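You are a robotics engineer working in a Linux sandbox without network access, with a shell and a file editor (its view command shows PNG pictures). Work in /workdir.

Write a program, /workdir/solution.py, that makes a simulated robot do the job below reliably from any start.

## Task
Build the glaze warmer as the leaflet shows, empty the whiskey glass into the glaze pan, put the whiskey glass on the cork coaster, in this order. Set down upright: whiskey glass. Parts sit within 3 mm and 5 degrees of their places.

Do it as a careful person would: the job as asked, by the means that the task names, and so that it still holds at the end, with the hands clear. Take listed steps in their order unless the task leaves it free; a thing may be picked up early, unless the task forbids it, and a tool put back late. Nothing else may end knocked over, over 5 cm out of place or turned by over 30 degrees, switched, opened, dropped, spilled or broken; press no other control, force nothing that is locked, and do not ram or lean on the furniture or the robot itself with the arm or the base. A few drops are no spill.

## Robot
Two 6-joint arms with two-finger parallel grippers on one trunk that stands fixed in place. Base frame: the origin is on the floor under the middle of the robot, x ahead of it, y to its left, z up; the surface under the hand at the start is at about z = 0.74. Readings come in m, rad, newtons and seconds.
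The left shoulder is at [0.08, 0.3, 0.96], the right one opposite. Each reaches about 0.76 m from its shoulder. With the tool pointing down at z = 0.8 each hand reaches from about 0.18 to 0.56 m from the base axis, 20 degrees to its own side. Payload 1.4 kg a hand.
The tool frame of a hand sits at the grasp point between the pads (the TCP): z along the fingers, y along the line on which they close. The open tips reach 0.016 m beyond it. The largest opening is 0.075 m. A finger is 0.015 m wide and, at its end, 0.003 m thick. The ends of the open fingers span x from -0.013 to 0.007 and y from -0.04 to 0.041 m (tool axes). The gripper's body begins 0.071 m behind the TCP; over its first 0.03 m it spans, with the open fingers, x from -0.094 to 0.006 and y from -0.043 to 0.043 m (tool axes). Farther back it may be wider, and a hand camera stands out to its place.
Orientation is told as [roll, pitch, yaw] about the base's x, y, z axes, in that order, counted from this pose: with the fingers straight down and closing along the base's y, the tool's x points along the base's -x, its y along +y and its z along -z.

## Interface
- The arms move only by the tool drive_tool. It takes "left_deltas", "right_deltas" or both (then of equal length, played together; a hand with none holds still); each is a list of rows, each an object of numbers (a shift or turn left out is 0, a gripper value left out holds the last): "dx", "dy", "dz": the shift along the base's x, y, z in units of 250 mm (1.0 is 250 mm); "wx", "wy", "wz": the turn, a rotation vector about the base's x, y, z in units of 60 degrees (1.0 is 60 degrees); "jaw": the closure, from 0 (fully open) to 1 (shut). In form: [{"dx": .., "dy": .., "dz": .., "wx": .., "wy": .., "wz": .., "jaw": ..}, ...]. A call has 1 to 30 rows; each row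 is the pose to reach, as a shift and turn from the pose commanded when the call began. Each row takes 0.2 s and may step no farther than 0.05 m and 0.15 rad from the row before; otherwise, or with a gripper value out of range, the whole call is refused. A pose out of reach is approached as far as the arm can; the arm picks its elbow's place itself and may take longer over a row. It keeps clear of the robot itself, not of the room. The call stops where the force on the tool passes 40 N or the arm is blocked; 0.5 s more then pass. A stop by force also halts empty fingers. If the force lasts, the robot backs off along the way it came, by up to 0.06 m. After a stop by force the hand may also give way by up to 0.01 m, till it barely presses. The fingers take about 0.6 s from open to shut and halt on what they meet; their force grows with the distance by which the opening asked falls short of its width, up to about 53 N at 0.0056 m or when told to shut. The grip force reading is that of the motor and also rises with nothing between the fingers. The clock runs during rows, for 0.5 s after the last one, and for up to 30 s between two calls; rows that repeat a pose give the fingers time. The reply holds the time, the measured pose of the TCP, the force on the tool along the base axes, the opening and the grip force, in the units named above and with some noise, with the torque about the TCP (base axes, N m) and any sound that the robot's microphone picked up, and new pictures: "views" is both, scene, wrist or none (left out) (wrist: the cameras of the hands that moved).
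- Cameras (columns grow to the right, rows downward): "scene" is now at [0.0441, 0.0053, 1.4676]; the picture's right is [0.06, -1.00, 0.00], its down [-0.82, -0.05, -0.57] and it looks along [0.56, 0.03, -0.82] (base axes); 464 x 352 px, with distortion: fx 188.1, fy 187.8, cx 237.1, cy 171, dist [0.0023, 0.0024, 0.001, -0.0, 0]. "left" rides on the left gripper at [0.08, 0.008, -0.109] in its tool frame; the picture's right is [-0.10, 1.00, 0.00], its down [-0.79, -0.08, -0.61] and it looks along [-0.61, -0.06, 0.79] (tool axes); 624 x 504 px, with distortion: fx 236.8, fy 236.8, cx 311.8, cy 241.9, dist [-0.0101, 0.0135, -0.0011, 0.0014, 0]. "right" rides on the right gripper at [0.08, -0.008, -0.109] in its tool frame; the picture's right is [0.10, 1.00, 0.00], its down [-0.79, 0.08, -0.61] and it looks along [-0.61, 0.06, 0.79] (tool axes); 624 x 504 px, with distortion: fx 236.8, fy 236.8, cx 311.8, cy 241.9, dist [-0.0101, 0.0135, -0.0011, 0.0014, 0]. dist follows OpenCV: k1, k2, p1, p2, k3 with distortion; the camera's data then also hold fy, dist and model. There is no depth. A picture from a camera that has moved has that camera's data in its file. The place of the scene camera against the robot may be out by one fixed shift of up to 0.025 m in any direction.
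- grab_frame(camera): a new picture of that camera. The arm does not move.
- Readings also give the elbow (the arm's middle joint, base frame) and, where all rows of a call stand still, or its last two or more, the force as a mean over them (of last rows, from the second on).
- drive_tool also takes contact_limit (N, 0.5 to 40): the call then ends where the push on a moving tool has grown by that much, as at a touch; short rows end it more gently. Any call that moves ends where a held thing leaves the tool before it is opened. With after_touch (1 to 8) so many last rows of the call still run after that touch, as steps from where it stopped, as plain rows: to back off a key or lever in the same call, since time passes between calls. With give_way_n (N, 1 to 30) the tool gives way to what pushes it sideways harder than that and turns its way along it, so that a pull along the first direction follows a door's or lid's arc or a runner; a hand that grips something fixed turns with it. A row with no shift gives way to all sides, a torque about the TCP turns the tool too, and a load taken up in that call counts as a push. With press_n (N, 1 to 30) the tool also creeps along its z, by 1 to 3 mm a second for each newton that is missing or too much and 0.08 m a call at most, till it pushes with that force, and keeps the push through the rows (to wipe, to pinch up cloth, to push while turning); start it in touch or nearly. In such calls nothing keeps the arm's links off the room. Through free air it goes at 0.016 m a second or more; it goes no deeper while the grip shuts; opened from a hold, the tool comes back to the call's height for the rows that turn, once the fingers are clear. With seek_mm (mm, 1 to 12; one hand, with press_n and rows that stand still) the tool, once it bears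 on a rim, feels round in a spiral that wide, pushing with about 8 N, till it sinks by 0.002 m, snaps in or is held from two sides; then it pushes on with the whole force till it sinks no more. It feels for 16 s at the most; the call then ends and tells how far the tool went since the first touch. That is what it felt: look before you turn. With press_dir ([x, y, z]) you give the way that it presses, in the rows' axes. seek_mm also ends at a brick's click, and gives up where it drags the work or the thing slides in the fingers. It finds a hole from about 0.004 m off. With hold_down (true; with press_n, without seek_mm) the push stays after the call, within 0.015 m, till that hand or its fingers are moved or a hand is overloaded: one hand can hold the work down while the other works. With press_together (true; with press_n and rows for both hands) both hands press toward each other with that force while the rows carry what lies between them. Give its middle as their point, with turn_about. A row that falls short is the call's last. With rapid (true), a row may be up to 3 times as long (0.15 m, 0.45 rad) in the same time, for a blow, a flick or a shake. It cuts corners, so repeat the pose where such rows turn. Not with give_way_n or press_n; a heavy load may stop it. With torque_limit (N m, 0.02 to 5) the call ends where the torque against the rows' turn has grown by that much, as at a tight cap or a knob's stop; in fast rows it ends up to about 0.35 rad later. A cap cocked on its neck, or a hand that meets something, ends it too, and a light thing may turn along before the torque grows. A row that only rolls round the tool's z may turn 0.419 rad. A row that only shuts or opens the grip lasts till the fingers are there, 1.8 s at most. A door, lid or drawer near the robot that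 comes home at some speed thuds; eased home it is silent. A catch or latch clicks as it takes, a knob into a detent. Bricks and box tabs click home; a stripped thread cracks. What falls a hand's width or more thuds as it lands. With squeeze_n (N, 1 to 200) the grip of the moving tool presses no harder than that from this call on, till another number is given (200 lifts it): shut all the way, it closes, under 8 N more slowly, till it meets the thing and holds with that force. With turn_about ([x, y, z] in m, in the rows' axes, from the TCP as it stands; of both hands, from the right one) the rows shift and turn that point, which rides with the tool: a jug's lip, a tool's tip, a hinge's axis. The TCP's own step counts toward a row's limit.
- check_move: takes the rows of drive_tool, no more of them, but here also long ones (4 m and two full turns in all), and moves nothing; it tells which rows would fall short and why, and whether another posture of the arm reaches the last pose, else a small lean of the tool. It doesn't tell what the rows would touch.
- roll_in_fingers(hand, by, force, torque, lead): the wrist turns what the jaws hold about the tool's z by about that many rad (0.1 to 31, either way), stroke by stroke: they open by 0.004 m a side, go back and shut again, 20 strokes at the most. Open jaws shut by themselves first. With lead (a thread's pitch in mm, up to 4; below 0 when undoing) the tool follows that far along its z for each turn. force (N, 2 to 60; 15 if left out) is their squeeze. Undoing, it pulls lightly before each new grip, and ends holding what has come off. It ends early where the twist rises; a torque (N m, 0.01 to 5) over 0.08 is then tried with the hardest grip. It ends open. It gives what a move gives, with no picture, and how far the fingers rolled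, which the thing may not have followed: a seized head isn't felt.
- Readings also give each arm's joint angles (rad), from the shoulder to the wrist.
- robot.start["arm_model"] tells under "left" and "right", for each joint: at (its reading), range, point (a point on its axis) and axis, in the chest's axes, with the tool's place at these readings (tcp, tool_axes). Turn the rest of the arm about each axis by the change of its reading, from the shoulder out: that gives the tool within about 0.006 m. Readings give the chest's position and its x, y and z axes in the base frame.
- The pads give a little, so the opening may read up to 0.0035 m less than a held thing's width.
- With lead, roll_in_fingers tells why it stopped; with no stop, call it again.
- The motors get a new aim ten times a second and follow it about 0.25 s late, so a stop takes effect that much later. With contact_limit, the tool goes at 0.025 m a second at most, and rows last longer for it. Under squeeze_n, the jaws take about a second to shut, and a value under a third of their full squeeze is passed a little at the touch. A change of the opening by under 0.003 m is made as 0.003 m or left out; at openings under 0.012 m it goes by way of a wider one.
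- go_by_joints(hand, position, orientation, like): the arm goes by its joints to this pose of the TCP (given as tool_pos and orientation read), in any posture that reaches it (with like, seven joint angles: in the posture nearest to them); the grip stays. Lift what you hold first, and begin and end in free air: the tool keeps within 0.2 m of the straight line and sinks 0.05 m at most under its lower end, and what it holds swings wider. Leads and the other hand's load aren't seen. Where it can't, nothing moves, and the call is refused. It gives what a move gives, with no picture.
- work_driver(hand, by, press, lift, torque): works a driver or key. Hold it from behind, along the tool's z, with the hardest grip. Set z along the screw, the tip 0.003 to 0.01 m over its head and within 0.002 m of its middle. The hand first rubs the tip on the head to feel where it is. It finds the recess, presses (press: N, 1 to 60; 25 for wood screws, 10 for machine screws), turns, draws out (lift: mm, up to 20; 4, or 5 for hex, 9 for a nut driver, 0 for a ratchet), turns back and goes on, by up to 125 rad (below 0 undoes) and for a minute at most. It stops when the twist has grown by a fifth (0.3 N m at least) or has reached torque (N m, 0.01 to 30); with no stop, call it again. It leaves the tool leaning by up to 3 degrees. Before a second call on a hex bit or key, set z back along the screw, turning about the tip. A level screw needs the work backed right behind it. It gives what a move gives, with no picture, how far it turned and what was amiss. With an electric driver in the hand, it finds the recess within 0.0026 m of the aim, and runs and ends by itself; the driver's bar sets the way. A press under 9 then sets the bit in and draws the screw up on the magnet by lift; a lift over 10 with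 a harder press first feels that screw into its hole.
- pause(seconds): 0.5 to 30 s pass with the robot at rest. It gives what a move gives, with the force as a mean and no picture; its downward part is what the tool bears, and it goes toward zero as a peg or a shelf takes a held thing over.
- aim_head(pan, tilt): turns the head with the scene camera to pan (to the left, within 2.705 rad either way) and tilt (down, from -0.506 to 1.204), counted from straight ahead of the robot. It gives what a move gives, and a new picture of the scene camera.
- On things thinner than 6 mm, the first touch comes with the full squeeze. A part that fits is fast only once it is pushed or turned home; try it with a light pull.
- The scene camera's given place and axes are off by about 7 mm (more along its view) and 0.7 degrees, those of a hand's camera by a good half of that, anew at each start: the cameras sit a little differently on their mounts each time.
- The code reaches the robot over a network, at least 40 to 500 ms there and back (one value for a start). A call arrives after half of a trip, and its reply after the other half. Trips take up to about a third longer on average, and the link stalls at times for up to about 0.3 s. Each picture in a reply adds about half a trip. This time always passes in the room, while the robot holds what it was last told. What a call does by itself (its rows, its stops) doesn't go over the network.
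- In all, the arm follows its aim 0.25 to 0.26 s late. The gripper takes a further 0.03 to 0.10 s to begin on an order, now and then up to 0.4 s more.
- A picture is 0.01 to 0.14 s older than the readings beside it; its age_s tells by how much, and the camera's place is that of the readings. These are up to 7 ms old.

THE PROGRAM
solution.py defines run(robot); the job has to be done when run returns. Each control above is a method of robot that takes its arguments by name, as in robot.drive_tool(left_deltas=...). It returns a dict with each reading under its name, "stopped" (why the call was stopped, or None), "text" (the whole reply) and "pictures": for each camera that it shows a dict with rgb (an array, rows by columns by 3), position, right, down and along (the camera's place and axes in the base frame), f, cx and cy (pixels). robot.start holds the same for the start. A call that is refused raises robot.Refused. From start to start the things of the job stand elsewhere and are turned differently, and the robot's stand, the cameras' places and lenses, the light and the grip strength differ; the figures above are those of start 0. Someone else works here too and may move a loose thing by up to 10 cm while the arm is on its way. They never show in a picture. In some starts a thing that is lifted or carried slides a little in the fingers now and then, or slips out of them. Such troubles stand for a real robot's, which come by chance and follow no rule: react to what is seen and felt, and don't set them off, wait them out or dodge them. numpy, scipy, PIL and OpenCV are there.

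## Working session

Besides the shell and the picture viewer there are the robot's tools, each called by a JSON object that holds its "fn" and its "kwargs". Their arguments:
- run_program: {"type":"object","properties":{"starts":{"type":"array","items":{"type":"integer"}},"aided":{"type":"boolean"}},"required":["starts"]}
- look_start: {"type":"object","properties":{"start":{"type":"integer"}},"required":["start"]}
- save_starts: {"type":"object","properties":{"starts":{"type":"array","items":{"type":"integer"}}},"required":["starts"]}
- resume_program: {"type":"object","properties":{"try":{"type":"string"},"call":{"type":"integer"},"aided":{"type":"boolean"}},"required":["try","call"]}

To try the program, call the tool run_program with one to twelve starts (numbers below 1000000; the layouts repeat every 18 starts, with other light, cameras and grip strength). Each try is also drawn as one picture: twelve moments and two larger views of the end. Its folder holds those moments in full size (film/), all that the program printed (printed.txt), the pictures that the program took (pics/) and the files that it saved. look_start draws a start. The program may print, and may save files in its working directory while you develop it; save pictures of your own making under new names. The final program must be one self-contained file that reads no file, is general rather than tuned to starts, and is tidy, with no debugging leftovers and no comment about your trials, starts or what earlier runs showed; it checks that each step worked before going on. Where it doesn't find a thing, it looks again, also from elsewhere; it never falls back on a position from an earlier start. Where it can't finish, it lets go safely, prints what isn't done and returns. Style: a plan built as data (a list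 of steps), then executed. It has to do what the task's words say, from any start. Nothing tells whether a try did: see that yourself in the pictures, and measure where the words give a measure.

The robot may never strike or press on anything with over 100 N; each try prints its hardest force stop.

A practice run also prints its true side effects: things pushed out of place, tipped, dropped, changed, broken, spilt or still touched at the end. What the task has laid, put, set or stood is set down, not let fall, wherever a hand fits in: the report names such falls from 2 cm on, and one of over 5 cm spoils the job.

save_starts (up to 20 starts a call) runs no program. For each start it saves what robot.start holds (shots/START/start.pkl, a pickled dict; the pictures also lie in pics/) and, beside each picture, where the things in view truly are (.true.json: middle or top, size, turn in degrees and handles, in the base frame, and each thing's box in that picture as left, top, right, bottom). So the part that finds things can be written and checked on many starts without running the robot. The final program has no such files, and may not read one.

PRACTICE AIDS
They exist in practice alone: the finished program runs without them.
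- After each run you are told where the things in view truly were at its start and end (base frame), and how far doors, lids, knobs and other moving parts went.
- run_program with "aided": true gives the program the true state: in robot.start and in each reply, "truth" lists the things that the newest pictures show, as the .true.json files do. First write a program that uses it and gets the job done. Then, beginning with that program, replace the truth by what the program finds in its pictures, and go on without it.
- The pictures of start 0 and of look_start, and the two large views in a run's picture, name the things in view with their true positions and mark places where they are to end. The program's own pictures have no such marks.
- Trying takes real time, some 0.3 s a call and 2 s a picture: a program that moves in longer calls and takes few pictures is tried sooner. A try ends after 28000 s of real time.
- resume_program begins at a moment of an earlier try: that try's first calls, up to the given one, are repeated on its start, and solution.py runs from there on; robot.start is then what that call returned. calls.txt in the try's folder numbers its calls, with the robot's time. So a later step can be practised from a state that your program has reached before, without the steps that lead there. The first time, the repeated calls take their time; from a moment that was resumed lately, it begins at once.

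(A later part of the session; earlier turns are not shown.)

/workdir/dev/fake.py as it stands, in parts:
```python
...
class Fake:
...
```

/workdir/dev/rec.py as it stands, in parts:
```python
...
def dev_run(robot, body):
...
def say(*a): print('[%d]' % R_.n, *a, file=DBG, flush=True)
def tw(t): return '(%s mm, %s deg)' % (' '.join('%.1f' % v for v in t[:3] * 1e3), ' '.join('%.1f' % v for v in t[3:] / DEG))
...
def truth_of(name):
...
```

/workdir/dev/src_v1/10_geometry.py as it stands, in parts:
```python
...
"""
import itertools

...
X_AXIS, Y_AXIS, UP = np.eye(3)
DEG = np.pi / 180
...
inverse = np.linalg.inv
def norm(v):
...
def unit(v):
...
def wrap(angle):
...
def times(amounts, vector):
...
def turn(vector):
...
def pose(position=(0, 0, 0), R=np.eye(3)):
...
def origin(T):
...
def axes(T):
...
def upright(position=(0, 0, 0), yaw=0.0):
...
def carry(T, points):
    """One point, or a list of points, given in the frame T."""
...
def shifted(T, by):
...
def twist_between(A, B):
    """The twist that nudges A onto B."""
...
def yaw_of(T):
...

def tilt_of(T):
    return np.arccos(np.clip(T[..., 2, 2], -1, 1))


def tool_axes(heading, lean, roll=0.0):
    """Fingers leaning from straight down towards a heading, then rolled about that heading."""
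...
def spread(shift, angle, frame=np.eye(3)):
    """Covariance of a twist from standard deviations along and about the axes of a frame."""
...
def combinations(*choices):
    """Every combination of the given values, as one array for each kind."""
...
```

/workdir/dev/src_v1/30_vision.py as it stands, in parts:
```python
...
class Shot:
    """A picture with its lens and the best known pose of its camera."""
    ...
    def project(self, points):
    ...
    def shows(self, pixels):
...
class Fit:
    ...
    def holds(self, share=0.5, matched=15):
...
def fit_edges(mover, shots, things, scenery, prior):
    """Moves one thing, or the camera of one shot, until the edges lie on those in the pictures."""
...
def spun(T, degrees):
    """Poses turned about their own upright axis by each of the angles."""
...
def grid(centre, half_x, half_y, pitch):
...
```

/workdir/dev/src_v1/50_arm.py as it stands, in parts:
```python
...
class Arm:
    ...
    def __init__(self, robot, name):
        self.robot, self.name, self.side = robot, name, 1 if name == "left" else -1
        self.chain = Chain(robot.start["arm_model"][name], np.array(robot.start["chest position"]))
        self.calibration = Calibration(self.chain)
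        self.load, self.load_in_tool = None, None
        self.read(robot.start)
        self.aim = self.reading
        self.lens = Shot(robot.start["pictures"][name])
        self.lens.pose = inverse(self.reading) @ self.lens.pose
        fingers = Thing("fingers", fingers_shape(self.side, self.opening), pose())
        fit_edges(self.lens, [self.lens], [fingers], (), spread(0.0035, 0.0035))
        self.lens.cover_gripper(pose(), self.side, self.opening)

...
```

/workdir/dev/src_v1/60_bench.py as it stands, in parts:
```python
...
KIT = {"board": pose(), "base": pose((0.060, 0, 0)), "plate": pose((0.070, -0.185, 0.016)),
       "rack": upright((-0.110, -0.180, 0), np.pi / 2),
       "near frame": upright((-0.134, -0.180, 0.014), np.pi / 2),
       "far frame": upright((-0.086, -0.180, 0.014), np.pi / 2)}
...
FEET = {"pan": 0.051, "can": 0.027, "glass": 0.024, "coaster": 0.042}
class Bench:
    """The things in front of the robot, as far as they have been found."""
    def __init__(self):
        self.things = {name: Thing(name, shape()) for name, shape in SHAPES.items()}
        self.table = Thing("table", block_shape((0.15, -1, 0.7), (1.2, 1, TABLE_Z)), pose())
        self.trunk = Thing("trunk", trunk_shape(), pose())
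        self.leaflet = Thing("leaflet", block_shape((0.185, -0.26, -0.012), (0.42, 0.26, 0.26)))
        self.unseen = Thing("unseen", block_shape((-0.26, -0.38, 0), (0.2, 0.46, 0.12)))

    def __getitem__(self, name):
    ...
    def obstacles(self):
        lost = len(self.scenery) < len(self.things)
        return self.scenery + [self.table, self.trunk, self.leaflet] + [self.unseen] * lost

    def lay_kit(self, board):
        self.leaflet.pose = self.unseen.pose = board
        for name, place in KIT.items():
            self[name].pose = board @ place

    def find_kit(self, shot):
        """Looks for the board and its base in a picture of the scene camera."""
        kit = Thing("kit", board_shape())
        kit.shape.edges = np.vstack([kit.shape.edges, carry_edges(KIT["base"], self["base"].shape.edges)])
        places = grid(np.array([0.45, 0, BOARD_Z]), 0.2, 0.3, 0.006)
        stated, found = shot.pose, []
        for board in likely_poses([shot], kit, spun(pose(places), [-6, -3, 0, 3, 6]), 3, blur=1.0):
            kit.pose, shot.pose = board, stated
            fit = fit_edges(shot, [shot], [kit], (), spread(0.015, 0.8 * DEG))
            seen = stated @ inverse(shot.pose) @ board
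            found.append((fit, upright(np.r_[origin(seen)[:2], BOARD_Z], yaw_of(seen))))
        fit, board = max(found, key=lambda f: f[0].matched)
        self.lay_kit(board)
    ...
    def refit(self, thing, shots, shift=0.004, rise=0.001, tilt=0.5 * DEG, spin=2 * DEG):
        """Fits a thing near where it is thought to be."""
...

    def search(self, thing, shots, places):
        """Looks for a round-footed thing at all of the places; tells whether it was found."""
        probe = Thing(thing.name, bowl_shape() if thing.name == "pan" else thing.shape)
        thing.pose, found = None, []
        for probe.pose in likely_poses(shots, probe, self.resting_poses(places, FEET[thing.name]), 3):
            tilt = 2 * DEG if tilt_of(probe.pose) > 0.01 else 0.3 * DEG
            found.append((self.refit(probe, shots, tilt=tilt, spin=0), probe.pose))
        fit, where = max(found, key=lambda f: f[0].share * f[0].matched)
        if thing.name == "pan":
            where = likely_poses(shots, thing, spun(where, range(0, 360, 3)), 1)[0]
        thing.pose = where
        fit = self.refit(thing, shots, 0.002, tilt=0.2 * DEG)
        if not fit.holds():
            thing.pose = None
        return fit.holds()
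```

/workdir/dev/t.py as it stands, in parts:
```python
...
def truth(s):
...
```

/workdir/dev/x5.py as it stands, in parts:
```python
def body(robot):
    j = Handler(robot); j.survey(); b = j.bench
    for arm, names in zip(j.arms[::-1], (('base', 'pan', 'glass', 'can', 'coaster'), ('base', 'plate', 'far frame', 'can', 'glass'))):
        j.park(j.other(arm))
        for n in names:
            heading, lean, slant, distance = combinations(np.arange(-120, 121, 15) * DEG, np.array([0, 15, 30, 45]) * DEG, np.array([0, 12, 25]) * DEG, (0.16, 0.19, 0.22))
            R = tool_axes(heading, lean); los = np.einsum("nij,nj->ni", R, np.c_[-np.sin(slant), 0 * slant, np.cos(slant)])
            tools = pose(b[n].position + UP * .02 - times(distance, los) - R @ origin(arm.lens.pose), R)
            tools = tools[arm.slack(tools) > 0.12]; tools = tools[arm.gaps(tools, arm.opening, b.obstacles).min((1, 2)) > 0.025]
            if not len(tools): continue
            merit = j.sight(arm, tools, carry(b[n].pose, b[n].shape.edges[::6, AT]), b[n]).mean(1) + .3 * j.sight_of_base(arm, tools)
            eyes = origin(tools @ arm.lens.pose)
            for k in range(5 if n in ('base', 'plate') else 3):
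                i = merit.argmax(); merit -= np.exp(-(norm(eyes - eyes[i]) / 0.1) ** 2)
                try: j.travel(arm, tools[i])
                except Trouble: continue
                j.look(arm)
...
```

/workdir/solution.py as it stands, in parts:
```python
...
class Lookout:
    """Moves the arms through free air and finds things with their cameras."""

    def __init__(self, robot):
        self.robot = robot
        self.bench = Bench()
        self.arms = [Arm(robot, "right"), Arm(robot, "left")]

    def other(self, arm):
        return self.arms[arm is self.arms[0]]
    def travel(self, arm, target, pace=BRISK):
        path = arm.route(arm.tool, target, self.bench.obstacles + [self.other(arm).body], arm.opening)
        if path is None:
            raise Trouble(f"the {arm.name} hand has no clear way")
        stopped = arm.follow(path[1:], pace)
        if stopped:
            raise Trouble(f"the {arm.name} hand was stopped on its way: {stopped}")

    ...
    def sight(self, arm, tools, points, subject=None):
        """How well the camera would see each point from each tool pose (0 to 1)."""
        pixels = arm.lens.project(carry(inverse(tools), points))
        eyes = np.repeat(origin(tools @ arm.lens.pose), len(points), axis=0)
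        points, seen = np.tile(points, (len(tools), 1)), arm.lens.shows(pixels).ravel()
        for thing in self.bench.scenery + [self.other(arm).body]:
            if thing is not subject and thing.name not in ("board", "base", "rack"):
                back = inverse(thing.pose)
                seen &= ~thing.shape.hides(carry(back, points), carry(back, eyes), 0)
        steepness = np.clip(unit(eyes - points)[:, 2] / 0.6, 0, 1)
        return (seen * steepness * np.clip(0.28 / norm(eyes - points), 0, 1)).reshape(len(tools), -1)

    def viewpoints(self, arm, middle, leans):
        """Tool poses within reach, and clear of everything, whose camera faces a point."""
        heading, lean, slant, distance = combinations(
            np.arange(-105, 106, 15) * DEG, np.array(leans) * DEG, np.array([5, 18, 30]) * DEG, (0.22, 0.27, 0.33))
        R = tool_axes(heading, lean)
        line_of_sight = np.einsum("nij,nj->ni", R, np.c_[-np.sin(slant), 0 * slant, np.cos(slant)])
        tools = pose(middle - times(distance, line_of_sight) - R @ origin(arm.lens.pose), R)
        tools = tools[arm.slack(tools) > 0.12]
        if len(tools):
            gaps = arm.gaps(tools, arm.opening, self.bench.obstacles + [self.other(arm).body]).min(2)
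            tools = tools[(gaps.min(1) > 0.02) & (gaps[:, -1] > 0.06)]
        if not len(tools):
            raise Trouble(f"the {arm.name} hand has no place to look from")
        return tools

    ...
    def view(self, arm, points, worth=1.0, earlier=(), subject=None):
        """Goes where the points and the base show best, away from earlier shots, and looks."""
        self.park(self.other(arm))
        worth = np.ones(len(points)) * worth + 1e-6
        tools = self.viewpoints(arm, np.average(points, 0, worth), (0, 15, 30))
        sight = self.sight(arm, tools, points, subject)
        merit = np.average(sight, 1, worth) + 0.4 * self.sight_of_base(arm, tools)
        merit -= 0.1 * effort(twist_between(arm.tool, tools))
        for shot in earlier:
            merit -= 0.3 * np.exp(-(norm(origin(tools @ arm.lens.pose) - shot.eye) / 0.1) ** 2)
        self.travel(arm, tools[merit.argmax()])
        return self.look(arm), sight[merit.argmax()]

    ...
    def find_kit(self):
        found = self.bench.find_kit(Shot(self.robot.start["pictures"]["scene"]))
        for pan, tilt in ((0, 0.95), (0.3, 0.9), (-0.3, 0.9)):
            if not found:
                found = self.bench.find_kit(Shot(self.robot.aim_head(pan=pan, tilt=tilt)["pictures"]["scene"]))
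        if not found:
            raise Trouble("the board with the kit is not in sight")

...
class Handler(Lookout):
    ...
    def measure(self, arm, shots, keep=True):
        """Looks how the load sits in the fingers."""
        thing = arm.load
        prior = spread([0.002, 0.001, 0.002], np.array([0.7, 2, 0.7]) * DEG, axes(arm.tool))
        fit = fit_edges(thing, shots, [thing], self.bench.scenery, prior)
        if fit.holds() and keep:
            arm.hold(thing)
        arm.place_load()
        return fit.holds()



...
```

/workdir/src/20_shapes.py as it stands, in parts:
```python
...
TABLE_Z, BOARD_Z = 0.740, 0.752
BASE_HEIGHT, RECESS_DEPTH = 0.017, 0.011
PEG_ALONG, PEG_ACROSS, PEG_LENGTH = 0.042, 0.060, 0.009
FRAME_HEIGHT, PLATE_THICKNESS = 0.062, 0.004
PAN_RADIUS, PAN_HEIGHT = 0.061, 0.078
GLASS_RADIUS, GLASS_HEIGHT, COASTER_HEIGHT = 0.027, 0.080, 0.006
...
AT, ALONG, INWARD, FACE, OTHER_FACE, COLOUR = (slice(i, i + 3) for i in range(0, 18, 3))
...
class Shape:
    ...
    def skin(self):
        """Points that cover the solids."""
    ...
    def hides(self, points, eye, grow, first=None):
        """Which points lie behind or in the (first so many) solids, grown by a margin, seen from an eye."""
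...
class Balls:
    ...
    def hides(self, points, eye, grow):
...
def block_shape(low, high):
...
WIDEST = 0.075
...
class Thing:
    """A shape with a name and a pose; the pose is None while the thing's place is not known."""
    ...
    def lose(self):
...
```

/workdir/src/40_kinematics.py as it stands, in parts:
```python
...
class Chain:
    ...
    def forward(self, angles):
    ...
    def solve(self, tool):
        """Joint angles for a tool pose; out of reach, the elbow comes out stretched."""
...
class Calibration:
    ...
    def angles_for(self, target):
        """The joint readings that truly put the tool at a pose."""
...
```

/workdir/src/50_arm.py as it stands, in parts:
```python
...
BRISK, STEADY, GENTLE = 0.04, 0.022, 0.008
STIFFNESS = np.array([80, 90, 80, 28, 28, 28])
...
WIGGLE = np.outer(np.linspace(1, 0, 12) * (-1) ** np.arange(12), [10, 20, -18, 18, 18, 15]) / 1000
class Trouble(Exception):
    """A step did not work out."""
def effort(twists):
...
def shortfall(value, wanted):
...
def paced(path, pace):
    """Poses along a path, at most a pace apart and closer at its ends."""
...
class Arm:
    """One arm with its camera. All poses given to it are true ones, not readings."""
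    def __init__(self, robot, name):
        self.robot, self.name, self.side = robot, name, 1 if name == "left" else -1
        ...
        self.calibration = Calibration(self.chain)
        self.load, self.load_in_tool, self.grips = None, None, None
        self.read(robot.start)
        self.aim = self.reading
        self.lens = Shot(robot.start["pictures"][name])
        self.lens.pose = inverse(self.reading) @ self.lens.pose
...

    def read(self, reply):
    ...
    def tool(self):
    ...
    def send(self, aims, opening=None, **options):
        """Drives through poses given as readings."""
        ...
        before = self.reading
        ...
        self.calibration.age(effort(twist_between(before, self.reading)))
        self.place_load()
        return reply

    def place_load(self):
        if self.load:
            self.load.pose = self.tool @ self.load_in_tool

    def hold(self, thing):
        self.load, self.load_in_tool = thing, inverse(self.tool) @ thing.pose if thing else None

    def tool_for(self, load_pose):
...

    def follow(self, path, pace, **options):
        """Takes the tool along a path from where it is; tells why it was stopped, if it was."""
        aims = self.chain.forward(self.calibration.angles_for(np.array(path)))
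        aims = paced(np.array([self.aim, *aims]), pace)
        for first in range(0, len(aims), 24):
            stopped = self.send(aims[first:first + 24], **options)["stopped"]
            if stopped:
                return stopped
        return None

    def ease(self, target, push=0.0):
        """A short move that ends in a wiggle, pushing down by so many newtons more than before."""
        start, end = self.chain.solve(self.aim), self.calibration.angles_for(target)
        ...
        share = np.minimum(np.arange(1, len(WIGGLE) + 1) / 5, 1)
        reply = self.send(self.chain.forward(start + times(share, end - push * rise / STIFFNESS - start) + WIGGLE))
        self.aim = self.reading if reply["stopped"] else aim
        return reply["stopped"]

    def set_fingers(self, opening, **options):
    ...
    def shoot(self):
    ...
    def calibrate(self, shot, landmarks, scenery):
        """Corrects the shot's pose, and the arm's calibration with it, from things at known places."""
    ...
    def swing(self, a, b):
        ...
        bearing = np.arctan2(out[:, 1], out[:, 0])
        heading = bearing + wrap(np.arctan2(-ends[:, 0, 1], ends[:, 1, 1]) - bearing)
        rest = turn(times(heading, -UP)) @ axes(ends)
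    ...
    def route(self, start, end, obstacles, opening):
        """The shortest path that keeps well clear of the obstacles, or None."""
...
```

View /workdir/runs/011_start4/film.png

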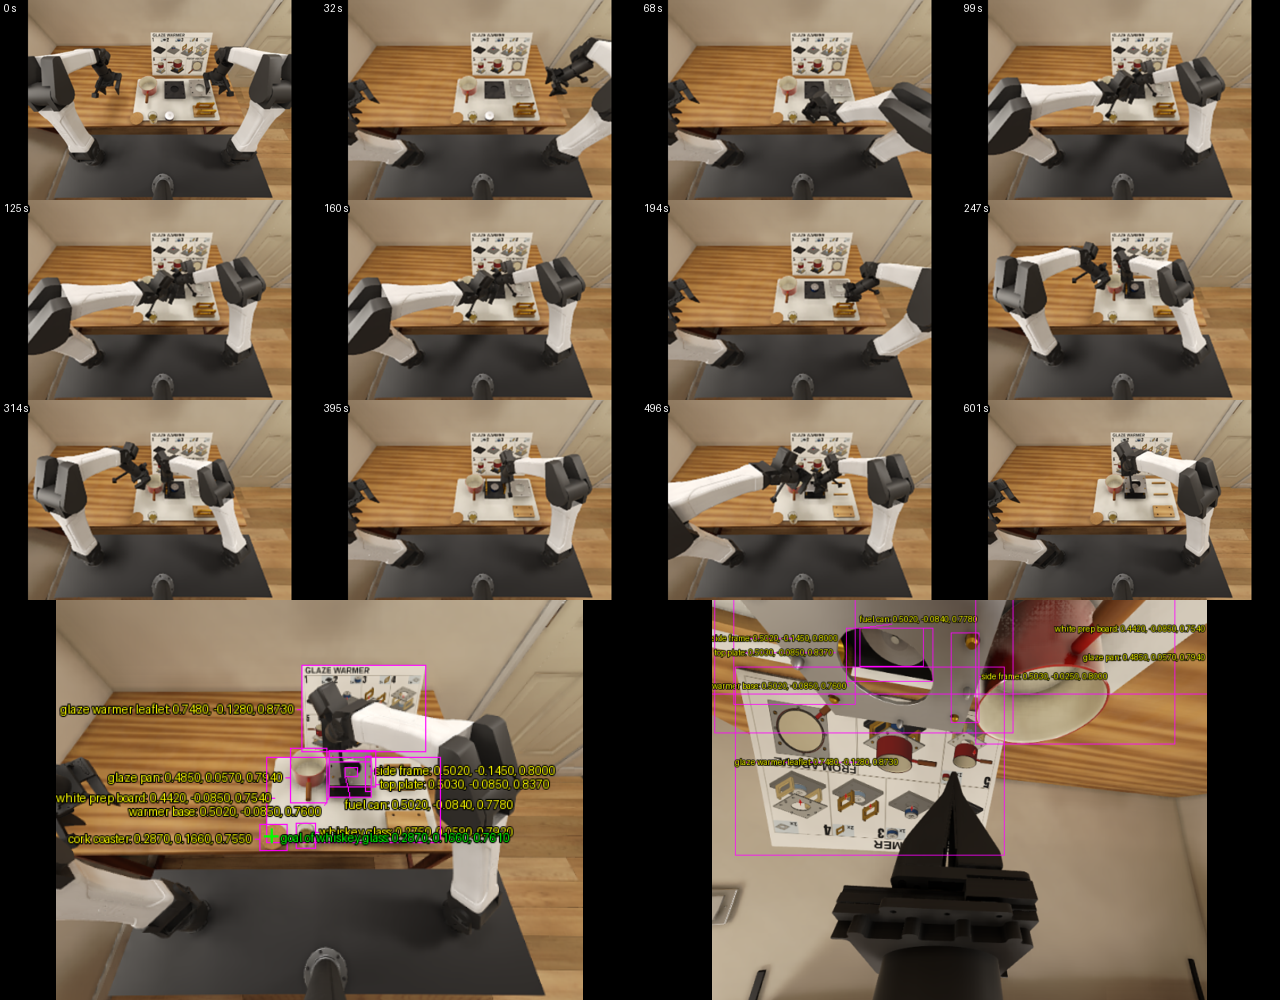

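```bash
cd /workdir; rm -rf dev/src_v2; cp -r src dev/src_v2; python3 - <<'E'
import re
def sub(path, old, new, count=1):
    s=open(path).read(); assert old in s, (path, old); open(path,'w').write(s.replace(old,new,count))

sub('src/10_geometry.py','''def tilt_of(T):''','''def heading_of(T):
    """The way that a tool's fingers lean."""
    return np.arctan2(-T[..., 0, 1], T[..., 1, 1])


def tilt_of(T):''')
sub('src/50_arm.py','wrap(np.arctan2(-ends[:, 0, 1], ends[:, 1, 1]) - bearing)','wrap(heading_of(ends) - bearing)')
sub('src/50_arm.py','''    def hold(self, thing):
        self.load, self.load_in_tool = thing, inverse(self.tool) @ thing.pose if thing else None
''','''    def hold(self, thing, grip=None):
        """Notes what the fingers hold, and how."""
        self.load, self.load_in_tool = thing, None if thing is None else inverse(grip)
        self.place_load()
''')
sub('src/50_arm.py','self.load, self.load_in_tool, self.grips = None, None, None','self.load, self.load_in_tool = None, None')
sub('src/50_arm.py','''    def follow(self, path, pace, **options):
        """Takes the tool along a path from where it is; tells why it was stopped, if it was."""
        aims = self.chain.forward(self.calibration.angles_for(np.array(path)))
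        aims = paced(np.array([self.aim, *aims]), pace)
        for first in range(0, len(aims), 24):
            stopped = self.send(aims[first:first + 24], **options)["stopped"]
            if stopped:
                return stopped
        return None

    def ease(self, target, push=0.0):
''','''    def follow(self, path, pace):
        """Takes the tool along a path from where it is."""
        aims = self.chain.forward(self.calibration.angles_for(np.array(path)))
        aims = paced(np.array([self.aim, *aims]), pace)
        for first in range(0, len(aims), 30):
            self.send(aims[first:first + 30])

    def rise(self, by, pace=GENTLE):
        self.follow([shifted(self.calibration.tool(self.chain.solve(self.aim)), UP * by)], pace)

    def ease(self, target, push=0.0, wiggle=1.0):
''')
sub('src/50_arm.py','''        reply = self.send(self.chain.forward(start + times(share, end - push * rise / STIFFNESS - start) + WIGGLE))
        self.aim = self.reading if reply["stopped"] else aim
        return reply["stopped"]
''','''        self.send(self.chain.forward(start + times(share, end - push * rise / STIFFNESS - start) + wiggle * WIGGLE))
        self.aim = aim

    def settle(self, target, tolerance, wiggle=1.0):
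        """Brings the tool to rest on a target in free air."""
        for _ in range(3):
            self.ease(target, wiggle=wiggle)
            self.aim = self.reading
            error = twist_between(self.tool, target)
            if norm(error[:3] * [1, 1, 0.5]) + 0.03 * norm(error[3:]) < tolerance:
                break
''')
sub('src/50_arm.py','''        self.place_load()
        return reply
''','''        self.place_load()
        if reply["stopped"]:
            raise Trouble(f"the {self.name} hand was stopped: {reply['stopped']}")
        return reply
''')

sub('src/60_bench.py','''        self.unseen = Thing("unseen", block_shape((-0.26, -0.38, 0), (0.2, 0.46, 0.12)))
''','''        self.headroom = Thing("headroom", block_shape((-0.26, -0.38, 0), (0.2, 0.46, 0.09)))
        self.mounted = {}
''')
sub('src/60_bench.py','''        lost = len(self.scenery) < len(self.things)
        return self.scenery + [self.table, self.trunk, self.leaflet] + [self.unseen] * lost

    def lay_kit(self, board):
        self.leaflet.pose = self.unseen.pose = board
''','''        return self.scenery + [self.table, self.trunk, self.leaflet]

    @property
    def lost(self):
        return [thing for thing in self.things.values() if thing.pose is None]

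    def mount(self, thing, support):
        self.mounted[thing] = support, inverse(support.pose) @ thing.pose

    def move(self, thing, where):
        """Notes a thing's new pose; what is mounted on it goes along."""
        thing.pose = where
        for part, (support, place) in self.mounted.items():
            if support is thing:
                part.pose = where @ place

    def lay_kit(self, board):
        self.leaflet.pose = self.headroom.pose = board
''')
sub('src/60_bench.py','''    def search(self, thing, shots, places):''','''    def still_there(self, thing, shots):
        """Follows small shifts of a thing; false if it should show in the shots but does not."""
        before = thing.pose
        fit = self.refit(thing, shots)
        moved = fit.holds(0.6, 25) and norm(fit.twist[:3]) + 0.05 * norm(fit.twist[3:]) > 0.002
        self.move(thing, thing.pose if moved else before)
        return fit.in_view < 30 or fit.holds(0.35, 0)

    def search(self, thing, shots, places):''')
E
cat > src/70_looking.py <<'E'
# ---------------------------------------------------------------------------------------- looking

FIXED = ("board", "rack")


class Lookout:
    """Moves the arms through free air and finds things with their cameras."""

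    def __init__(self, robot):
        self.robot = robot
        self.bench = Bench()
        self.arms = [Arm(robot, "right"), Arm(robot, "left")]

    def other(self, arm):
        return self.arms[arm is self.arms[0]]

    def holder(self, thing):
        return next((arm for arm in self.arms if arm.load is thing), None)

    @property
    def loose(self):
        return [thing for thing in self.bench.scenery
                if thing.name not in FIXED and thing not in self.bench.mounted and not self.holder(thing)]

    def in_the_way(self, arm):
        """What a travelling arm keeps clear of, with the room that a loose thing may take up anywhere."""
        return self.bench.obstacles + [self.bench.headroom, self.other(arm).body]

    def travel(self, arm, target):
        path = arm.route(arm.tool, target, self.in_the_way(arm), arm.opening)
        if path is None:
            raise Trouble(f"the {arm.name} hand has no clear way")
        arm.follow(path[1:], STEADY if arm.load else BRISK)

    def park(self, arm):
        heading = arm.side * 40 * DEG
        turned = turn(UP * (heading - heading_of(arm.tool))) @ axes(arm.tool)
        aside = pose((0.40, arm.side * 0.52, 0.95), turned) if arm.load else pose(
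            (0.27, arm.side * 0.54, 0.97), tool_axes(heading, 20 * DEG))
        if norm(origin(aside) - origin(arm.tool)) > 0.05:
            self.travel(arm, aside)

    def look(self, arm):
        """A picture of a hand's camera, placed by the board and by the base unless that has shifted."""
        shot, base = arm.shoot(), self.bench["base"]
        shot.in_front = [self.other(arm).body]
        fixed = [self.bench[name] for name in FIXED]
        if base.pose is not None:
            arm.calibrate(shot, fixed + [base], self.bench.scenery)
        if not shot.sure:
            arm.calibrate(shot, fixed, self.bench.scenery)
        return shot

    def sight(self, arm, tools, points, subject=None):
        """How well the camera would see each point from each tool pose (0 to 1)."""
        pixels = arm.lens.project(carry(inverse(tools), points))
        eyes = np.repeat(origin(tools @ arm.lens.pose), len(points), axis=0)
        points, seen = np.tile(points, (len(tools), 1)), arm.lens.shows(pixels).ravel()
        for thing in self.bench.scenery + [self.other(arm).body]:
            if thing is not subject and thing.name not in (*FIXED, "base"):
                back = inverse(thing.pose)
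                seen &= ~thing.shape.hides(carry(back, points), carry(back, eyes), 0)
        steepness = np.clip(unit(eyes - points)[:, 2] / 0.6, 0, 1)
        return (seen * steepness * np.clip(0.28 / norm(eyes - points), 0, 1)).reshape(len(tools), -1)

    def viewpoints(self, arm, middle, leans, distances):
        """Tool poses within reach, and clear of everything, whose camera faces a point."""
        heading, lean, slant, distance = combinations(
            np.arange(-105, 106, 15) * DEG, np.array(leans) * DEG, np.array([5, 18, 30]) * DEG, distances)
        R = tool_axes(heading, lean)
        line_of_sight = np.einsum("nij,nj->ni", R, np.c_[-np.sin(slant), 0 * slant, np.cos(slant)])
        tools = pose(middle - times(distance, line_of_sight) - R @ origin(arm.lens.pose), R)
        tools = tools[arm.slack(tools) > 0.12]
        if len(tools):
            gaps = arm.gaps(tools, arm.opening, self.in_the_way(arm)).min(2)
            tools = tools[(gaps.min(1) > 0.02) & (gaps[:, -1] > 0.06)]
        return tools

    def sight_of_base(self, arm, tools):
        place = self.bench["board"].pose @ KIT["base"]
        return self.sight(arm, tools, carry(place, self.bench["base"].shape.edges[::12, AT])).mean(1)

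    def view(self, arm, points, worth=1.0, earlier=()):
        """Goes where the points and the base show best, away from earlier shots, and looks."""
        self.park(self.other(arm))
        worth = np.ones(len(points)) * worth + 1e-6
        tools = self.viewpoints(arm, np.average(points, 0, worth), (0, 15, 30), (0.22, 0.27, 0.33, 0.42))
        if not len(tools):
            raise Trouble(f"the {arm.name} hand has no place to look from")
        sight = self.sight(arm, tools, points)
        merit = np.average(sight, 1, worth) + 0.4 * self.sight_of_base(arm, tools)
        merit -= 0.1 * effort(twist_between(arm.tool, tools))
        for shot in earlier:
            merit -= 0.3 * np.exp(-(norm(origin(tools @ arm.lens.pose) - shot.eye) / 0.1) ** 2)
        self.travel(arm, tools[merit.argmax()])
        return self.look(arm), sight[merit.argmax()]

    def watch(self, arm):
        """Brings the other hand's camera to where it sees the arm's load from the side, if it can."""
        watcher, load = self.other(arm), arm.load
        tools = self.viewpoints(watcher, load.position, (0, 15, 30, 45), (0.22, 0.27, 0.33))
        if not len(tools):
            return False
        lines = unit(load.position - origin(tools @ watcher.lens.pose))
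        own_line = unit((load.position - origin(arm.tool @ arm.lens.pose)) * [1, 1, 0])
        merit = self.sight(watcher, tools, carry(load.pose, load.shape.edges[::8, AT]), load).mean(1)
        merit += 0.7 * self.sight_of_base(watcher, tools) + np.abs(np.cross(lines, own_line)[:, 2])
        self.travel(watcher, tools[merit.argmax()])
        return True

    def roll_call(self, shots):
        """Makes sure that the loose things in the shots are where they were."""
        shots = [shot for shot in shots if shot.sure]
        gone = [thing for thing in self.loose if shots and not self.bench.still_there(thing, shots)]
        for thing in gone:
            thing.lose()
        if gone:
            raise Trouble("no longer in place: " + ", ".join(thing.name for thing in gone))

    def look_round(self, arm, thing):
        """Checks on all loose things, and most of all on one, from well above."""
        things = [thing] + self.loose
        points = np.array([carry(t.pose, UP * (t.shape.skin()[:, 2].max() + 0.002)) for t in things])
        self.roll_call([self.view(arm, points)[0]])

    def find_kit(self):
        found = self.bench.find_kit(Shot(self.robot.start["pictures"]["scene"]))
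        for pan, tilt in ((0, 0.95), (0.3, 0.9), (-0.3, 0.9)):
            if not found:
                found = self.bench.find_kit(Shot(self.robot.aim_head(pan=pan, tilt=tilt)["pictures"]["scene"]))
        if not found:
            raise Trouble("the board with the kit is not in sight")

    def sweep(self, arms, points):
        """Pictures of the given arms, one each, that between them cover the points."""
        worth, shots = np.ones(len(points)), []
        for arm in arms:
            own_side = np.exp(arm.side * (points[:, 1] - points[:, 1].mean()) / 0.3)
            shot, sight = self.view(arm, points, worth * own_side, shots)
            shots.append(shot)
            worth *= 1 - 0.8 * sight * shot.sure
        return [shot for shot in shots if shot.sure]

    def find_lost(self):
        """Looks for each lost thing round its last place, then all over the board and the table near it."""
        bench, free = self.bench, [arm for arm in self.arms[::-1] if not arm.load]
        for thing in bench.lost:
            if thing.last_pose is not None:
                middle = np.r_[origin(thing.last_pose)[:2], BOARD_Z]
                arm = min(free, key=lambda a: norm(a.chain.shoulder - middle))
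                shots = self.sweep([arm] * 2, grid(middle + UP * 0.03, 0.1, 0.1, 0.04))
                if shots:
                    bench.search(thing, shots, grid(middle, 0.13, 0.13, 0.004))
        middle, shots = carry(bench["board"].pose, (-0.03, 0.03, 0)), []
        for arms in ([free[0]] * 3 + [free[-1]] * 2, [free[-1], free[0], free[0]]):
            if bench.lost:
                shots += self.sweep(arms, grid(middle + UP * 0.03, 0.2, 0.32, 0.04))
                for thing in bench.lost if shots else ():
                    bench.search(thing, shots, grid(middle, 0.24, 0.36, 0.004))
        if bench.lost:
            raise Trouble("not found: " + ", ".join(thing.name for thing in bench.lost))


E
cat > src/75_grips.py <<'E'
# ------------------------------------------------------------------------------------------ grips

class Grips:
    """Tool poses in a thing's own frame that hold it alike, each with a cost."""

    def __init__(self, poses, costs, opening, width, squeeze, weight):
        self.poses, self.costs = poses, costs
        self.opening, self.width, self.squeeze, self.weight = opening, width, squeeze, weight


def can_grips():
    heading, lean = combinations(np.arange(0, 360, 10) * DEG, np.arange(10, 51, 5) * DEG)
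    return Grips(pose(UP * 0.031, tool_axes(heading, lean)), 4 * (lean - 0.55) ** 2, WIDEST, 0.055, 40, 1.1)


def frame_grips():
    """By the top bar."""
    heading, lean = combinations((0, np.pi), np.arange(0, 56, 5) * DEG)
    return Grips(pose(UP * 0.051, tool_axes(heading, lean)), (lean - 0.5) ** 2, 0.030, 0.008, 200, 3.0)


def plate_grips():
    """Between its big hole and one edge."""
    side, way, lean = combinations(np.arange(4) * np.pi / 2, (1, -1), np.arange(0, 51, 5) * DEG)
    poses = upright(yaw=side) @ pose((0.0542, 0, 0.004), tool_axes(way * np.pi / 2, lean))
    return Grips(poses, (lean - 0.5) ** 2, 0.060, 0.037, 200, 5.0)


def pan_grips():
    """By the rim: held by its round handle, the pan would swivel down."""
    side, way, lean = combinations(np.arange(30, 331, 10) * DEG, (1, -1), np.arange(0, 56, 5) * DEG)
    poses = upright(yaw=side) @ pose((0.060, 0, 0.062), tool_axes(way * np.pi / 2, lean))
    return Grips(poses, (lean - 0.5) ** 2, 0.030, 0.003, 200, 3.8)


def glass_grips():
    heading, lean = combinations(np.arange(0, 360, 10) * DEG, np.arange(40, 66, 5) * DEG)
    return Grips(pose(UP * 0.056, tool_axes(heading, lean)), 0 * lean, WIDEST, 0.051, 35, 2.0)


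GRIPS = {"can": can_grips(), "near frame": frame_grips(), "far frame": frame_grips(), "plate": plate_grips(),
         "pan": pan_grips(), "glass": glass_grips()}


def above(tools):
    """Where the hand waits before it comes straight down, and goes when it leaves."""
    return shifted(tools, times(np.maximum(0.05, BOARD_Z + 0.12 - tools[..., 2, 3]), UP))


def awkwardness(arm, tools, opening, obstacles, thing):
    """How badly each tool pose, reached from above, suits the arm: infinite where it is not possible."""
    shape = tools.shape[:-2]
    _, first, back = np.unique(np.round(tools.reshape(-1, 16), 4) + 0.0, True, True, axis=0)
    tools = tools.reshape(-1, 4, 4)[first]
    slack = np.minimum(arm.slack(tools), arm.slack(above(tools)))
    cost, fine = np.full(len(tools), np.inf), slack > 0.05
    if fine.any():
        gaps = np.minimum(*(arm.gaps(T, opening, obstacles, thing) for T in (tools[fine], above(tools[fine]))))
        crowding = shortfall(slack[fine], 0.3) + shortfall(gaps, np.array([0.025, 0.01])).sum((1, 2))
        cost[fine] = np.where(gaps.min((1, 2)) > 0.001, 3 * crowding, np.inf)
    return cost[back.ravel()].reshape(shape)


Transfer = namedtuple("Transfer", "cost arm grip goal")


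def plan_transfer(arms, obstacles, thing, goals, surcharge=None):
    """The least awkward arm, grip and goal (by its number) for a thing, or None. A held thing keeps its grip."""
    grips, others = GRIPS[thing.name], [other for other in obstacles if other is not thing]
    plans = []
    for arm in [arm for arm in arms if arm.load is thing] or arms:
        if arm.load is thing:
            poses, picking = inverse(arm.load_in_tool)[None], np.zeros(1)
        else:
            picking = grips.costs + awkwardness(arm, thing.pose @ grips.poses, grips.opening, obstacles, thing)
            poses, picking = grips.poses[picking < np.inf], picking[picking < np.inf]
        if len(poses):
            costs = picking + awkwardness(arm, goals[:, None] @ poses, grips.opening, others, None)
            costs += 0.1 * np.abs(yaw_of(goals @ inverse(thing.pose)))[:, None]
            costs += surcharge(arm, poses) if surcharge else 0
            goal, grip = np.unravel_index(costs.argmin(), costs.shape)
            plans.append(Transfer(costs.min(), arm, poses[grip], goal))
    return min((plan for plan in plans if plan.cost < np.inf), key=lambda plan: plan.cost, default=None)


def pouring_poses(pan):
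    """Ways of tipping a glass with its lip over the pan: for each, the glass's poses from upright to past level."""
    way, drift, spin = (values[:, None] * DEG for values in combinations(
        range(0, 360, 10), (-30, 0, 30), (-70, -60, -50, -40, 40, 50, 60, 70)))
    share, inset = np.linspace(0, 1, 15), 0.035
    tilt, out = 112 * DEG * share, turn(times(way + drift * share, UP))
    height = PAN_HEIGHT + 0.018 + np.minimum(GLASS_HEIGHT * np.cos(tilt), inset / np.tan(tilt + 1e-6)).clip(0)
    lip = origin(pan) - (PAN_RADIUS - inset) * out[..., 0] + times(height, UP)
    return (pose(lip, out @ turn(times(tilt, Y_AXIS))) @ pose((-GLASS_RADIUS, 0, -GLASS_HEIGHT))
            @ upright(yaw=spin * (1 - 0.25 * share)))


def plan_pour(arm, obstacles, glass, pan, grip):
    """The cost of the least awkward way to empty a glass that is held so, and the tool's path."""
    paths = pouring_poses(pan.pose) @ upright(yaw=-heading_of(grip)) @ grip
    slack = arm.slack(paths[:, ::2]).min(1)
    roomiest = np.argsort(-slack)[:40]
    paths, slack = paths[roomiest], slack[roomiest]
    gaps = arm.gaps(paths.reshape(-1, 4, 4), 2 * GLASS_RADIUS, obstacles, glass, inverse(grip))
    gaps = gaps.reshape(len(paths), -1, len(obstacles), 2).min(1)
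    costs = 3 * (shortfall(slack, 0.3) + shortfall(gaps, np.array([0.03, 0.015])).sum((1, 2)))
    costs[(slack < 0.03) | (gaps.min((1, 2)) < 0.005)] = np.inf
    return costs.min(), paths[costs.argmin()]


E
cat > src/80_handling.py <<'E'
# --------------------------------------------------------------------------------------- handling

# Where a thing may go: poses on a support, how deep it goes in there, and how far off it may end.
Place = namedtuple("Place", "support poses depth tolerance")
PRESS = 1.5


class Handler(Lookout):
    """Picks things up, sets them down and pours."""

    def goals(self, place):
        return self.bench[place.support].pose @ place.poses

    def check_grip(self, arm):
        if abs(arm.opening - GRIPS[arm.load.name].width) > 0.005:
            raise Trouble(f"the {arm.load.name} is not properly in the fingers")

    def measure(self, arm, shots):
        """Looks how the load sits in the fingers."""
        thing, tries = arm.load, []
        self.check_grip(arm)
        for doubt in (1, 3):
            prior = spread(doubt * np.array([0.002, 0.001, 0.002]), doubt * np.array([0.8, 2, 0.8]) * DEG,
                           axes(arm.tool))
            fit = fit_edges(thing, shots, [thing], self.bench.scenery, prior)
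            tries.append((fit.share - 0.02 * doubt, fit, inverse(thing.pose) @ arm.tool))
            arm.place_load()
            if fit.holds(0.65):
                break
        _, fit, grip = max(tries, key=lambda t: t[0])
        if not fit.holds(0.4):
            raise Trouble(f"the {thing.name} does not show in the fingers")
        arm.hold(thing, grip)

    def take(self, thing, plan):
        arm, grips = plan.arm, GRIPS[thing.name]
        self.look_round(arm, thing)
        self.travel(arm, above(thing.pose @ plan.grip))
        arm.set_fingers(grips.opening)
        arm.settle(above(thing.pose @ plan.grip), 0.02)
        shot = self.look(arm)
        self.roll_call([shot])
        if not self.bench.refit(thing, [shot], rise=0.001 if shot.sure else 0.003).holds(0.45):
            thing.lose()
            raise Trouble(f"the {thing.name} is no longer in place")
        arm.follow([thing.pose @ plan.grip], GENTLE)
        arm.settle(thing.pose @ plan.grip, 0.002)
        arm.set_fingers(0, squeeze_n=grips.squeeze)
        target = arm.tool
        self.bench.mounted.pop(thing, None)
        arm.hold(thing, plan.grip)
        self.check_grip(arm)
        arm.ease(target, push=-grips.weight, wiggle=0)
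        arm.follow([above(target)], GENTLE)
        self.measure(arm, [self.look(arm)])

    def inspect(self, arm, watched):
        """Looks at the load and round it, with both cameras if the other one watches."""
        shots = [self.look(each) for each in (arm, self.other(arm))[:1 + watched]]
        self.measure(arm, shots)
        self.roll_call(shots)
        return shots

    def seat(self, arm, place, number):
        """Steers the load into its place, until that bears it."""
        thing, depth = arm.load, place.depth
        push = GRIPS[thing.name].weight + PRESS

        def raised(height):
            return arm.tool_for(shifted(self.goals(place)[number], UP * height))

        def offset():
            return thing.position - origin(self.goals(place)[number])

        self.park(self.other(arm))
        self.travel(arm, above(raised(0)))
        arm.settle(above(raised(0)), 0.02)
        watched = self.watch(arm)
        self.inspect(arm, watched)
        for _ in range(5):
            arm.settle(raised(depth + 0.007), 0.002)
            self.inspect(arm, watched)
            if norm(offset()[:2]) > 0.5 * place.tolerance:
                arm.settle(raised(depth + 0.006), 0.5 * place.tolerance)
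            arm.ease(raised(max(depth - 0.006, 0)))
            if depth == 0 or offset()[2] < depth - 0.001:
                arm.ease(raised(-0.001), push)
                self.inspect(arm, watched)
                if offset()[2] < 0.003 and norm(offset()[:2]) < place.tolerance:
                    return watched
                arm.ease(raised(0), -push)
            arm.rise(depth + 0.007 - offset()[2])
        raise Trouble(f"the {thing.name} does not go into its place")

    def release(self, arm):
        opening = GRIPS[arm.load.name].opening
        arm.hold(None)
        arm.set_fingers(opening)
        arm.aim = arm.reading
        arm.follow([above(arm.tool)], GENTLE)

    def deliver(self, thing, place, plan):
        """Takes a thing to a place, lets go and looks whether it sits there."""
        arm = plan.arm
        if arm.load is not thing:
            self.take(thing, plan)
        watched = self.seat(arm, place, plan.goal)
        self.release(arm)
        shots = [self.look(each) for each in (arm, self.other(arm))[:1 + watched]]
        thing.pose = goal = self.goals(place)[plan.goal]
        fit = self.bench.refit(thing, shots, 0.003, 0.003, 2 * DEG, 3 * DEG)
        if not fit.holds(0.4):
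            thing.lose()
            raise Trouble(f"the {thing.name} does not show in its place")
        if norm(fit.twist[:3]) > place.tolerance + 0.001 or norm(fit.twist[3:]) > 4 * DEG:
            raise Trouble(f"the {thing.name} sits off its place")
        thing.pose = goal

    def put(self, thing, place):
        plan = plan_transfer(self.arms, self.bench.obstacles, thing, self.goals(place))
        if plan is None:
            raise Trouble(f"no hand can take the {thing.name} to its place")
        self.deliver(thing, place, plan)
        self.bench.mount(thing, self.bench[place.support])

    def empty(self, glass, place):
        """Empties the glass into the pan, in a grip that also suits the place where it goes next."""
        pan, obstacles = self.bench["pan"], self.bench.obstacles

        def pouring_costs(arm, grips):
            _, first, back = np.unique(np.round(grips[:, 2, 2], 3), True, True)
            return np.array([plan_pour(arm, obstacles, glass, pan, grip)[0] for grip in grips[first]])[back]

        plan = plan_transfer(self.arms, obstacles, glass, self.goals(place), pouring_costs)
        if plan is None:
            raise Trouble("no hand can empty the glass into the pan")
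        arm = plan.arm
        if arm.load is not glass:
            self.take(glass, plan)
        cost, path = plan_pour(arm, obstacles, glass, pan, inverse(arm.load_in_tool))
        self.travel(arm, path[0])
        arm.settle(path[0], 0.005, wiggle=0)
        self.measure(arm, [self.look(arm)])
        cost, path = plan_pour(arm, obstacles, glass, pan, inverse(arm.load_in_tool))
        arm.follow(path[:3], STEADY)
        arm.follow(path[3:], 0.012)
        arm.send([arm.aim] * 12)
        self.look(arm)
        arm.follow(path[::-1], STEADY)
        self.measure(arm, [self.look(arm)])

    def recover(self):
        """Gets the hands clear after a trouble, and finds what is lost."""
        for arm in self.arms:
            arm.aim = arm.reading
            if arm.load and abs(arm.opening - GRIPS[arm.load.name].width) > 0.005:
                thing = arm.load
                self.release(arm)
                thing.lose()
            elif arm.tool[2, 3] < BOARD_Z + 0.11:
                arm.follow([above(arm.tool)], GENTLE)
        self.find_lost()


E
cat > src/90_plan.py <<'E'
# ------------------------------------------------------------------------------------------- plan

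def place_on(support, at, turns, depth=0.0, tolerance=0.0025):
    return Place(support, spun(pose(at), turns), depth, tolerance)


Step = namedtuple("Step", "text action thing place")
ANY_TURN = range(0, 360, 10)
PLATE_Z = BASE_HEIGHT + FRAME_HEIGHT
ON_COASTER = place_on("coaster", UP * COASTER_HEIGHT, ANY_TURN, tolerance=0.008)

PLAN = [
    Step("put the fuel can into the recess of the base", Handler.put, "can",
         place_on("base", UP * (BASE_HEIGHT - RECESS_DEPTH), ANY_TURN, RECESS_DEPTH)),
    Step("stand a side frame in the left holes", Handler.put, "far frame",
         place_on("base", (0, PEG_ACROSS, BASE_HEIGHT), (0, 180), PEG_LENGTH)),
    Step("stand a side frame in the right holes", Handler.put, "near frame",
         place_on("base", (0, -PEG_ACROSS, BASE_HEIGHT), (0, 180), PEG_LENGTH)),
    Step("lay the top plate on the frames' pegs", Handler.put, "plate",
         place_on("base", UP * PLATE_Z, (0, 180), PEG_LENGTH)),
    Step("set the pan between the plate's pins, handle to the near left", Handler.put, "pan",
         place_on("base", UP * (PLATE_Z + PLATE_THICKNESS), [135], PEG_LENGTH, 0.002)),
    Step("empty the whiskey glass into the pan", Handler.empty, "glass", ON_COASTER),
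    Step("set the whiskey glass on the coaster", Handler.put, "glass", ON_COASTER),
]
ATTEMPTS = 4


def carry_out(handler, step):
    """Tries a step until it has worked; tells whether it did."""
    for _ in range(ATTEMPTS):
        try:
            handler.recover()
            step.action(handler, handler.bench[step.thing], step.place)
            return True
        except Trouble as trouble:
            print(f"Trouble trying to {step.text}: {trouble}")
    return False


def run(robot):
    handler, steps = Handler(robot), list(PLAN)
    handler.find_kit()
    for arm in handler.arms:
        arm.rise(0.04, BRISK)
    while steps and carry_out(handler, steps[0]):
        steps.pop(0)
    for step in steps:
        print("Not done:", step.text)
    for arm in handler.arms:
        handler.park(arm)
E
sed -i 's/^import itertools$/import itertools\nfrom collections import namedtuple/' src/10_geometry.py
cat > dev/full.py <<'E'

def traced(cls, name, after=None):
    f = getattr(cls, name)
    def g(self, *a, **k):
        r = f(self, *a, **k)
        if after: after(self, r, *a)
        return r
    setattr(cls, name, g)
GOAL = [None]
_seat = Handler.seat
def seat_(self, arm, place, number):
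    GOAL[0] = (self, place, number); say('-- seat', arm.load.name, arm.name, 'grip z-lean %.0f' % (np.arccos(-arm.tool[2, 2]) / DEG))
    try: return _seat(self, arm, place, number)
    finally: GOAL[0] = None
Handler.seat = seat_
def off_(arm):
    if GOAL[0] and arm.load:
        j, place, n = GOAL[0]
        if j.bench[place.support].pose is not None: return tw(twist_between(j.goals(place)[n], arm.load.pose))
    return ''
traced(Arm, 'ease', lambda s, r, t, *a: say('ease', s.name, a, off_(s) or 'err ' + tw(twist_between(t, s.tool)), 'F', s.force))
traced(Handler, 'measure', lambda s, r, arm, *a: say('measured', off_(arm)))
traced(Arm, 'set_fingers', lambda s, r, *a: say('fingers', s.name, '%.4f' % s.opening, R_.last[s.name + '_grasp_force'], s.force))
traced(Handler, 'deliver', lambda s, r, thing, *a: truth_of(thing.name.split()[-1]))
traced(Bench, 'search', lambda s, r, thing, *a: say('search', thing.name, r, None if thing.pose is None else (thing.position, round(yaw_of(thing.pose) / DEG), round(tilt_of(thing.pose) / DEG))))
_carry_out = carry_out
def carry_out(handler, step):
    say('=====', step.text, 't', R_.last['time_s']); return _carry_out(handler, step)
_init = Trouble.__init__
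def init_(self, text): _init(self, '[%d] %s' % (R_.n, text)); say('TROUBLE', text)
Trouble.__init__ = init_
_run = run
def run(robot): dev_run(robot, _run)
E
cat > dev/p1.py <<'E'
exec(open('/workdir/dev/t.py').read());exec(open('/workdir/dev/fake.py').read())
def hl(T):
    z=T[:3,2];return f"h{heading_of(T)/DEG:.0f}/l{np.arccos(-z[2])/DEG:.0f}"
j=Handler(Fake(0))
for s in eval(sys.argv[1]):
    j.bench=b=Bench();T=truth(s);b.lay_kit(T['board'])
    for n in FEET: b[n].pose=T[n]
    out=[];t=time.time()
    for st in PLAN[:-1]:
        th=b[st.thing];goals=j.goals(st.place)
        def pc(arm,grips):
            _, first, back = np.unique(np.round(grips[:, 2, 2], 3), True, True)
            return np.array([plan_pour(arm, b.obstacles, th, b['pan'], grip)[0] for grip in grips[first]])[back]
        p=plan_transfer(j.arms,b.obstacles,th,goals,pc if st.thing=='glass' else None)
        out.append(f"{st.thing[:5]} {p.arm.name[0]} {p.cost:.1f} {hl(th.pose@p.grip)}>{hl(goals[p.goal]@p.grip).split('/')[0]}" if p else st.thing+' NONE')
        if p and st.thing=='glass': out.append('pour %.1f'%plan_pour(p.arm,b.obstacles,th,b['pan'],p.grip)[0])
        th.pose=goals[p.goal if p else 0]
    print(s,' | '.join(out),round(time.time()-t,1))
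E
export OMP_NUM_THREADS=1 OPENBLAS_NUM_THREADS=1; ./build.sh dev/full.py && python3 dev/p1.py "range(18)"
```

```text
0 can r 0.9 h20/l45>h20 | far f l 0.2 h-90/l35>h-0 | near  r 0.2 h90/l30>h-0 | plate r 0.8 h90/l45>h90 | pan l 0.1 h-45/l30>h5 | glass r 1.3 h60/l65>h60 | pour 0.5 3.0
1 can r 0.9 h-0/l45>h-0 | far f r 0.2 h-90/l40>h-0 | near  r 0.2 h-90/l30>h-0 | plate r 1.1 h-0/l35>h-0 | pan r 0.2 h10/l50>h-35 | glass r 1.5 h-0/l65>h-0 | pour 0.8 2.8
2 can r 0.9 h-0/l45>h-0 | far f r 1.5 h90/l40>h-0 | near  r 0.2 h90/l35>h-0 | plate r 1.1 h-0/l35>h-0 | pan r 0.7 h60/l55>h15 | glass r 2.1 h-0/l65>h-0 | pour 1.3 2.9
3 can l 0.9 h-50/l45>h-40 | far f r 0.2 h90/l45>h-0 | near  r 0.2 h90/l30>h-0 | plate r 0.8 h90/l45>h90 | pan l 0.5 h41/l50>h-95 | glass r 1.5 h10/l60>h10 | pour 1.6 2.5
4 can r 0.9 h60/l45>h50 | far f r 0.2 h90/l30>h-0 | near  r 0.2 h90/l30>h-0 | plate r 0.8 h90/l45>h90 | pan r 0.1 h-0/l40>h-45 | glass r 1.5 h70/l60>h70 | pour 1.7 2.7
5 can r 1.0 h100/l40>h70 | far f r 0.3 h90/l45>h-0 | near  r 0.2 h90/l30>h-0 | plate r 0.8 h90/l45>h90 | pan l 0.2 h-0/l45>h-45 | glass l 1.3 h-60/l65>h-60 | pour 0.6 2.6
6 can r 0.9 h60/l45>h50 | far f r 0.2 h90/l35>h-0 | near  r 0.2 h90/l30>h-0 | plate r 0.8 h90/l45>h90 | pan l 0.1 h-30/l35>h5 | glass l 0.8 h-30/l60>h-60 | pour 0.8 2.1
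7 can r 0.9 h-0/l45>h-0 | far f r 0.5 h90/l30>h-0 | near  r 0.2 h90/l30>h-0 | plate r 0.8 h90/l45>h90 | pan l 0.2 h-89/l50>h-45 | glass r 1.5 h-0/l65>h-0 | pour 0.7 2.3
8 can l 0.9 h-70/l45>h-50 | far f r 0.2 h90/l30>h-0 | near  r 0.2 h90/l30>h-0 | plate r 0.8 h90/l45>h90 | pan r 0.1 h10/l40>h-35 | glass r 1.7 h50/l60>h60 | pour 1.4 3.0
9 can r 1.1 h40/l35>h40 | far f r 0.2 h-90/l40>h-0 | near  r 0.2 h-90/l30>h-0 | plate r 1.1 h-0/l35>h-0 | pan NONE | glass r 1.5 h-0/l65>h-0 | pour 0.8 3.0
10 can l 0.9 h-30/l45>h-40 | far frame NONE | near  r 0.2 h90/l45>h-0 | plate r 1.8 h-0/l40>h-0 | pan l 0.2 h50/l45>h5 | glass l 2.4 h20/l65>h20 | pour 1.6 3.0
11 can l 0.9 h-60/l45>h-50 | far f r 0.2 h90/l30>h-0 | near  r 0.2 h90/l30>h-0 | plate r 0.8 h90/l45>h90 | pan l 0.2 h0/l45>h-45 | glass r 1.7 h50/l60>h70 | pour 1.4 2.9
12 can l 1.1 h-150/l40>h-50 | far f r 0.2 h-90/l30>h-0 | near  r 0.2 h-90/l30>h-0 | plate r 1.1 h-0/l35>h-0 | pan r 0.1 h-0/l30>h-45 | glass r 1.7 h120/l60>h90 | pour 0.9 2.7
13 can l 1.0 h-70/l45>h-50 | far f r 0.2 h90/l30>h-0 | near  r 0.2 h90/l30>h-0 | plate r 0.8 h90/l45>h90 | pan r 0.1 h-0/l40>h-45 | glass r 1.5 h70/l60>h60 | pour 1.7 3.0
14 can l 0.9 h-50/l45>h-50 | far f l 0.2 h-90/l40>h-0 | near  r 0.2 h90/l35>h-0 | plate r 0.8 h90/l45>h90 | pan l 0.1 h-53/l35>h5 | glass l 1.0 h40/l60>h40 | pour 1.0 2.9
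15 can l 1.0 h-90/l45>h-50 | far f l 0.4 h-90/l55>h-0 | near  r 0.2 h90/l45>h-0 | plate r 1.8 h-0/l40>h-0 | pan l 0.2 h50/l45>h5 | glass l 2.4 h-50/l65>h-50 | pour 1.6 2.9
16 can r 1.0 h50/l40>h50 | far f r 1.5 h90/l35>h-0 | near  r 0.2 h90/l30>h-0 | plate r 0.8 h90/l45>h90 | pan l 0.1 h-75/l45>h-45 | glass r 1.5 h10/l60>h10 | pour 1.6 3.0
17 can l 1.1 h-110/l40>h-50 | far f l 0.2 h-90/l25>h-0 | near  r 0.2 h90/l30>h-0 | plate r 0.8 h90/l45>h90 | pan l 0.1 h-60/l30>h-105 | glass r 1.7 h70/l60>h100 | pour 0.8 2.6
```

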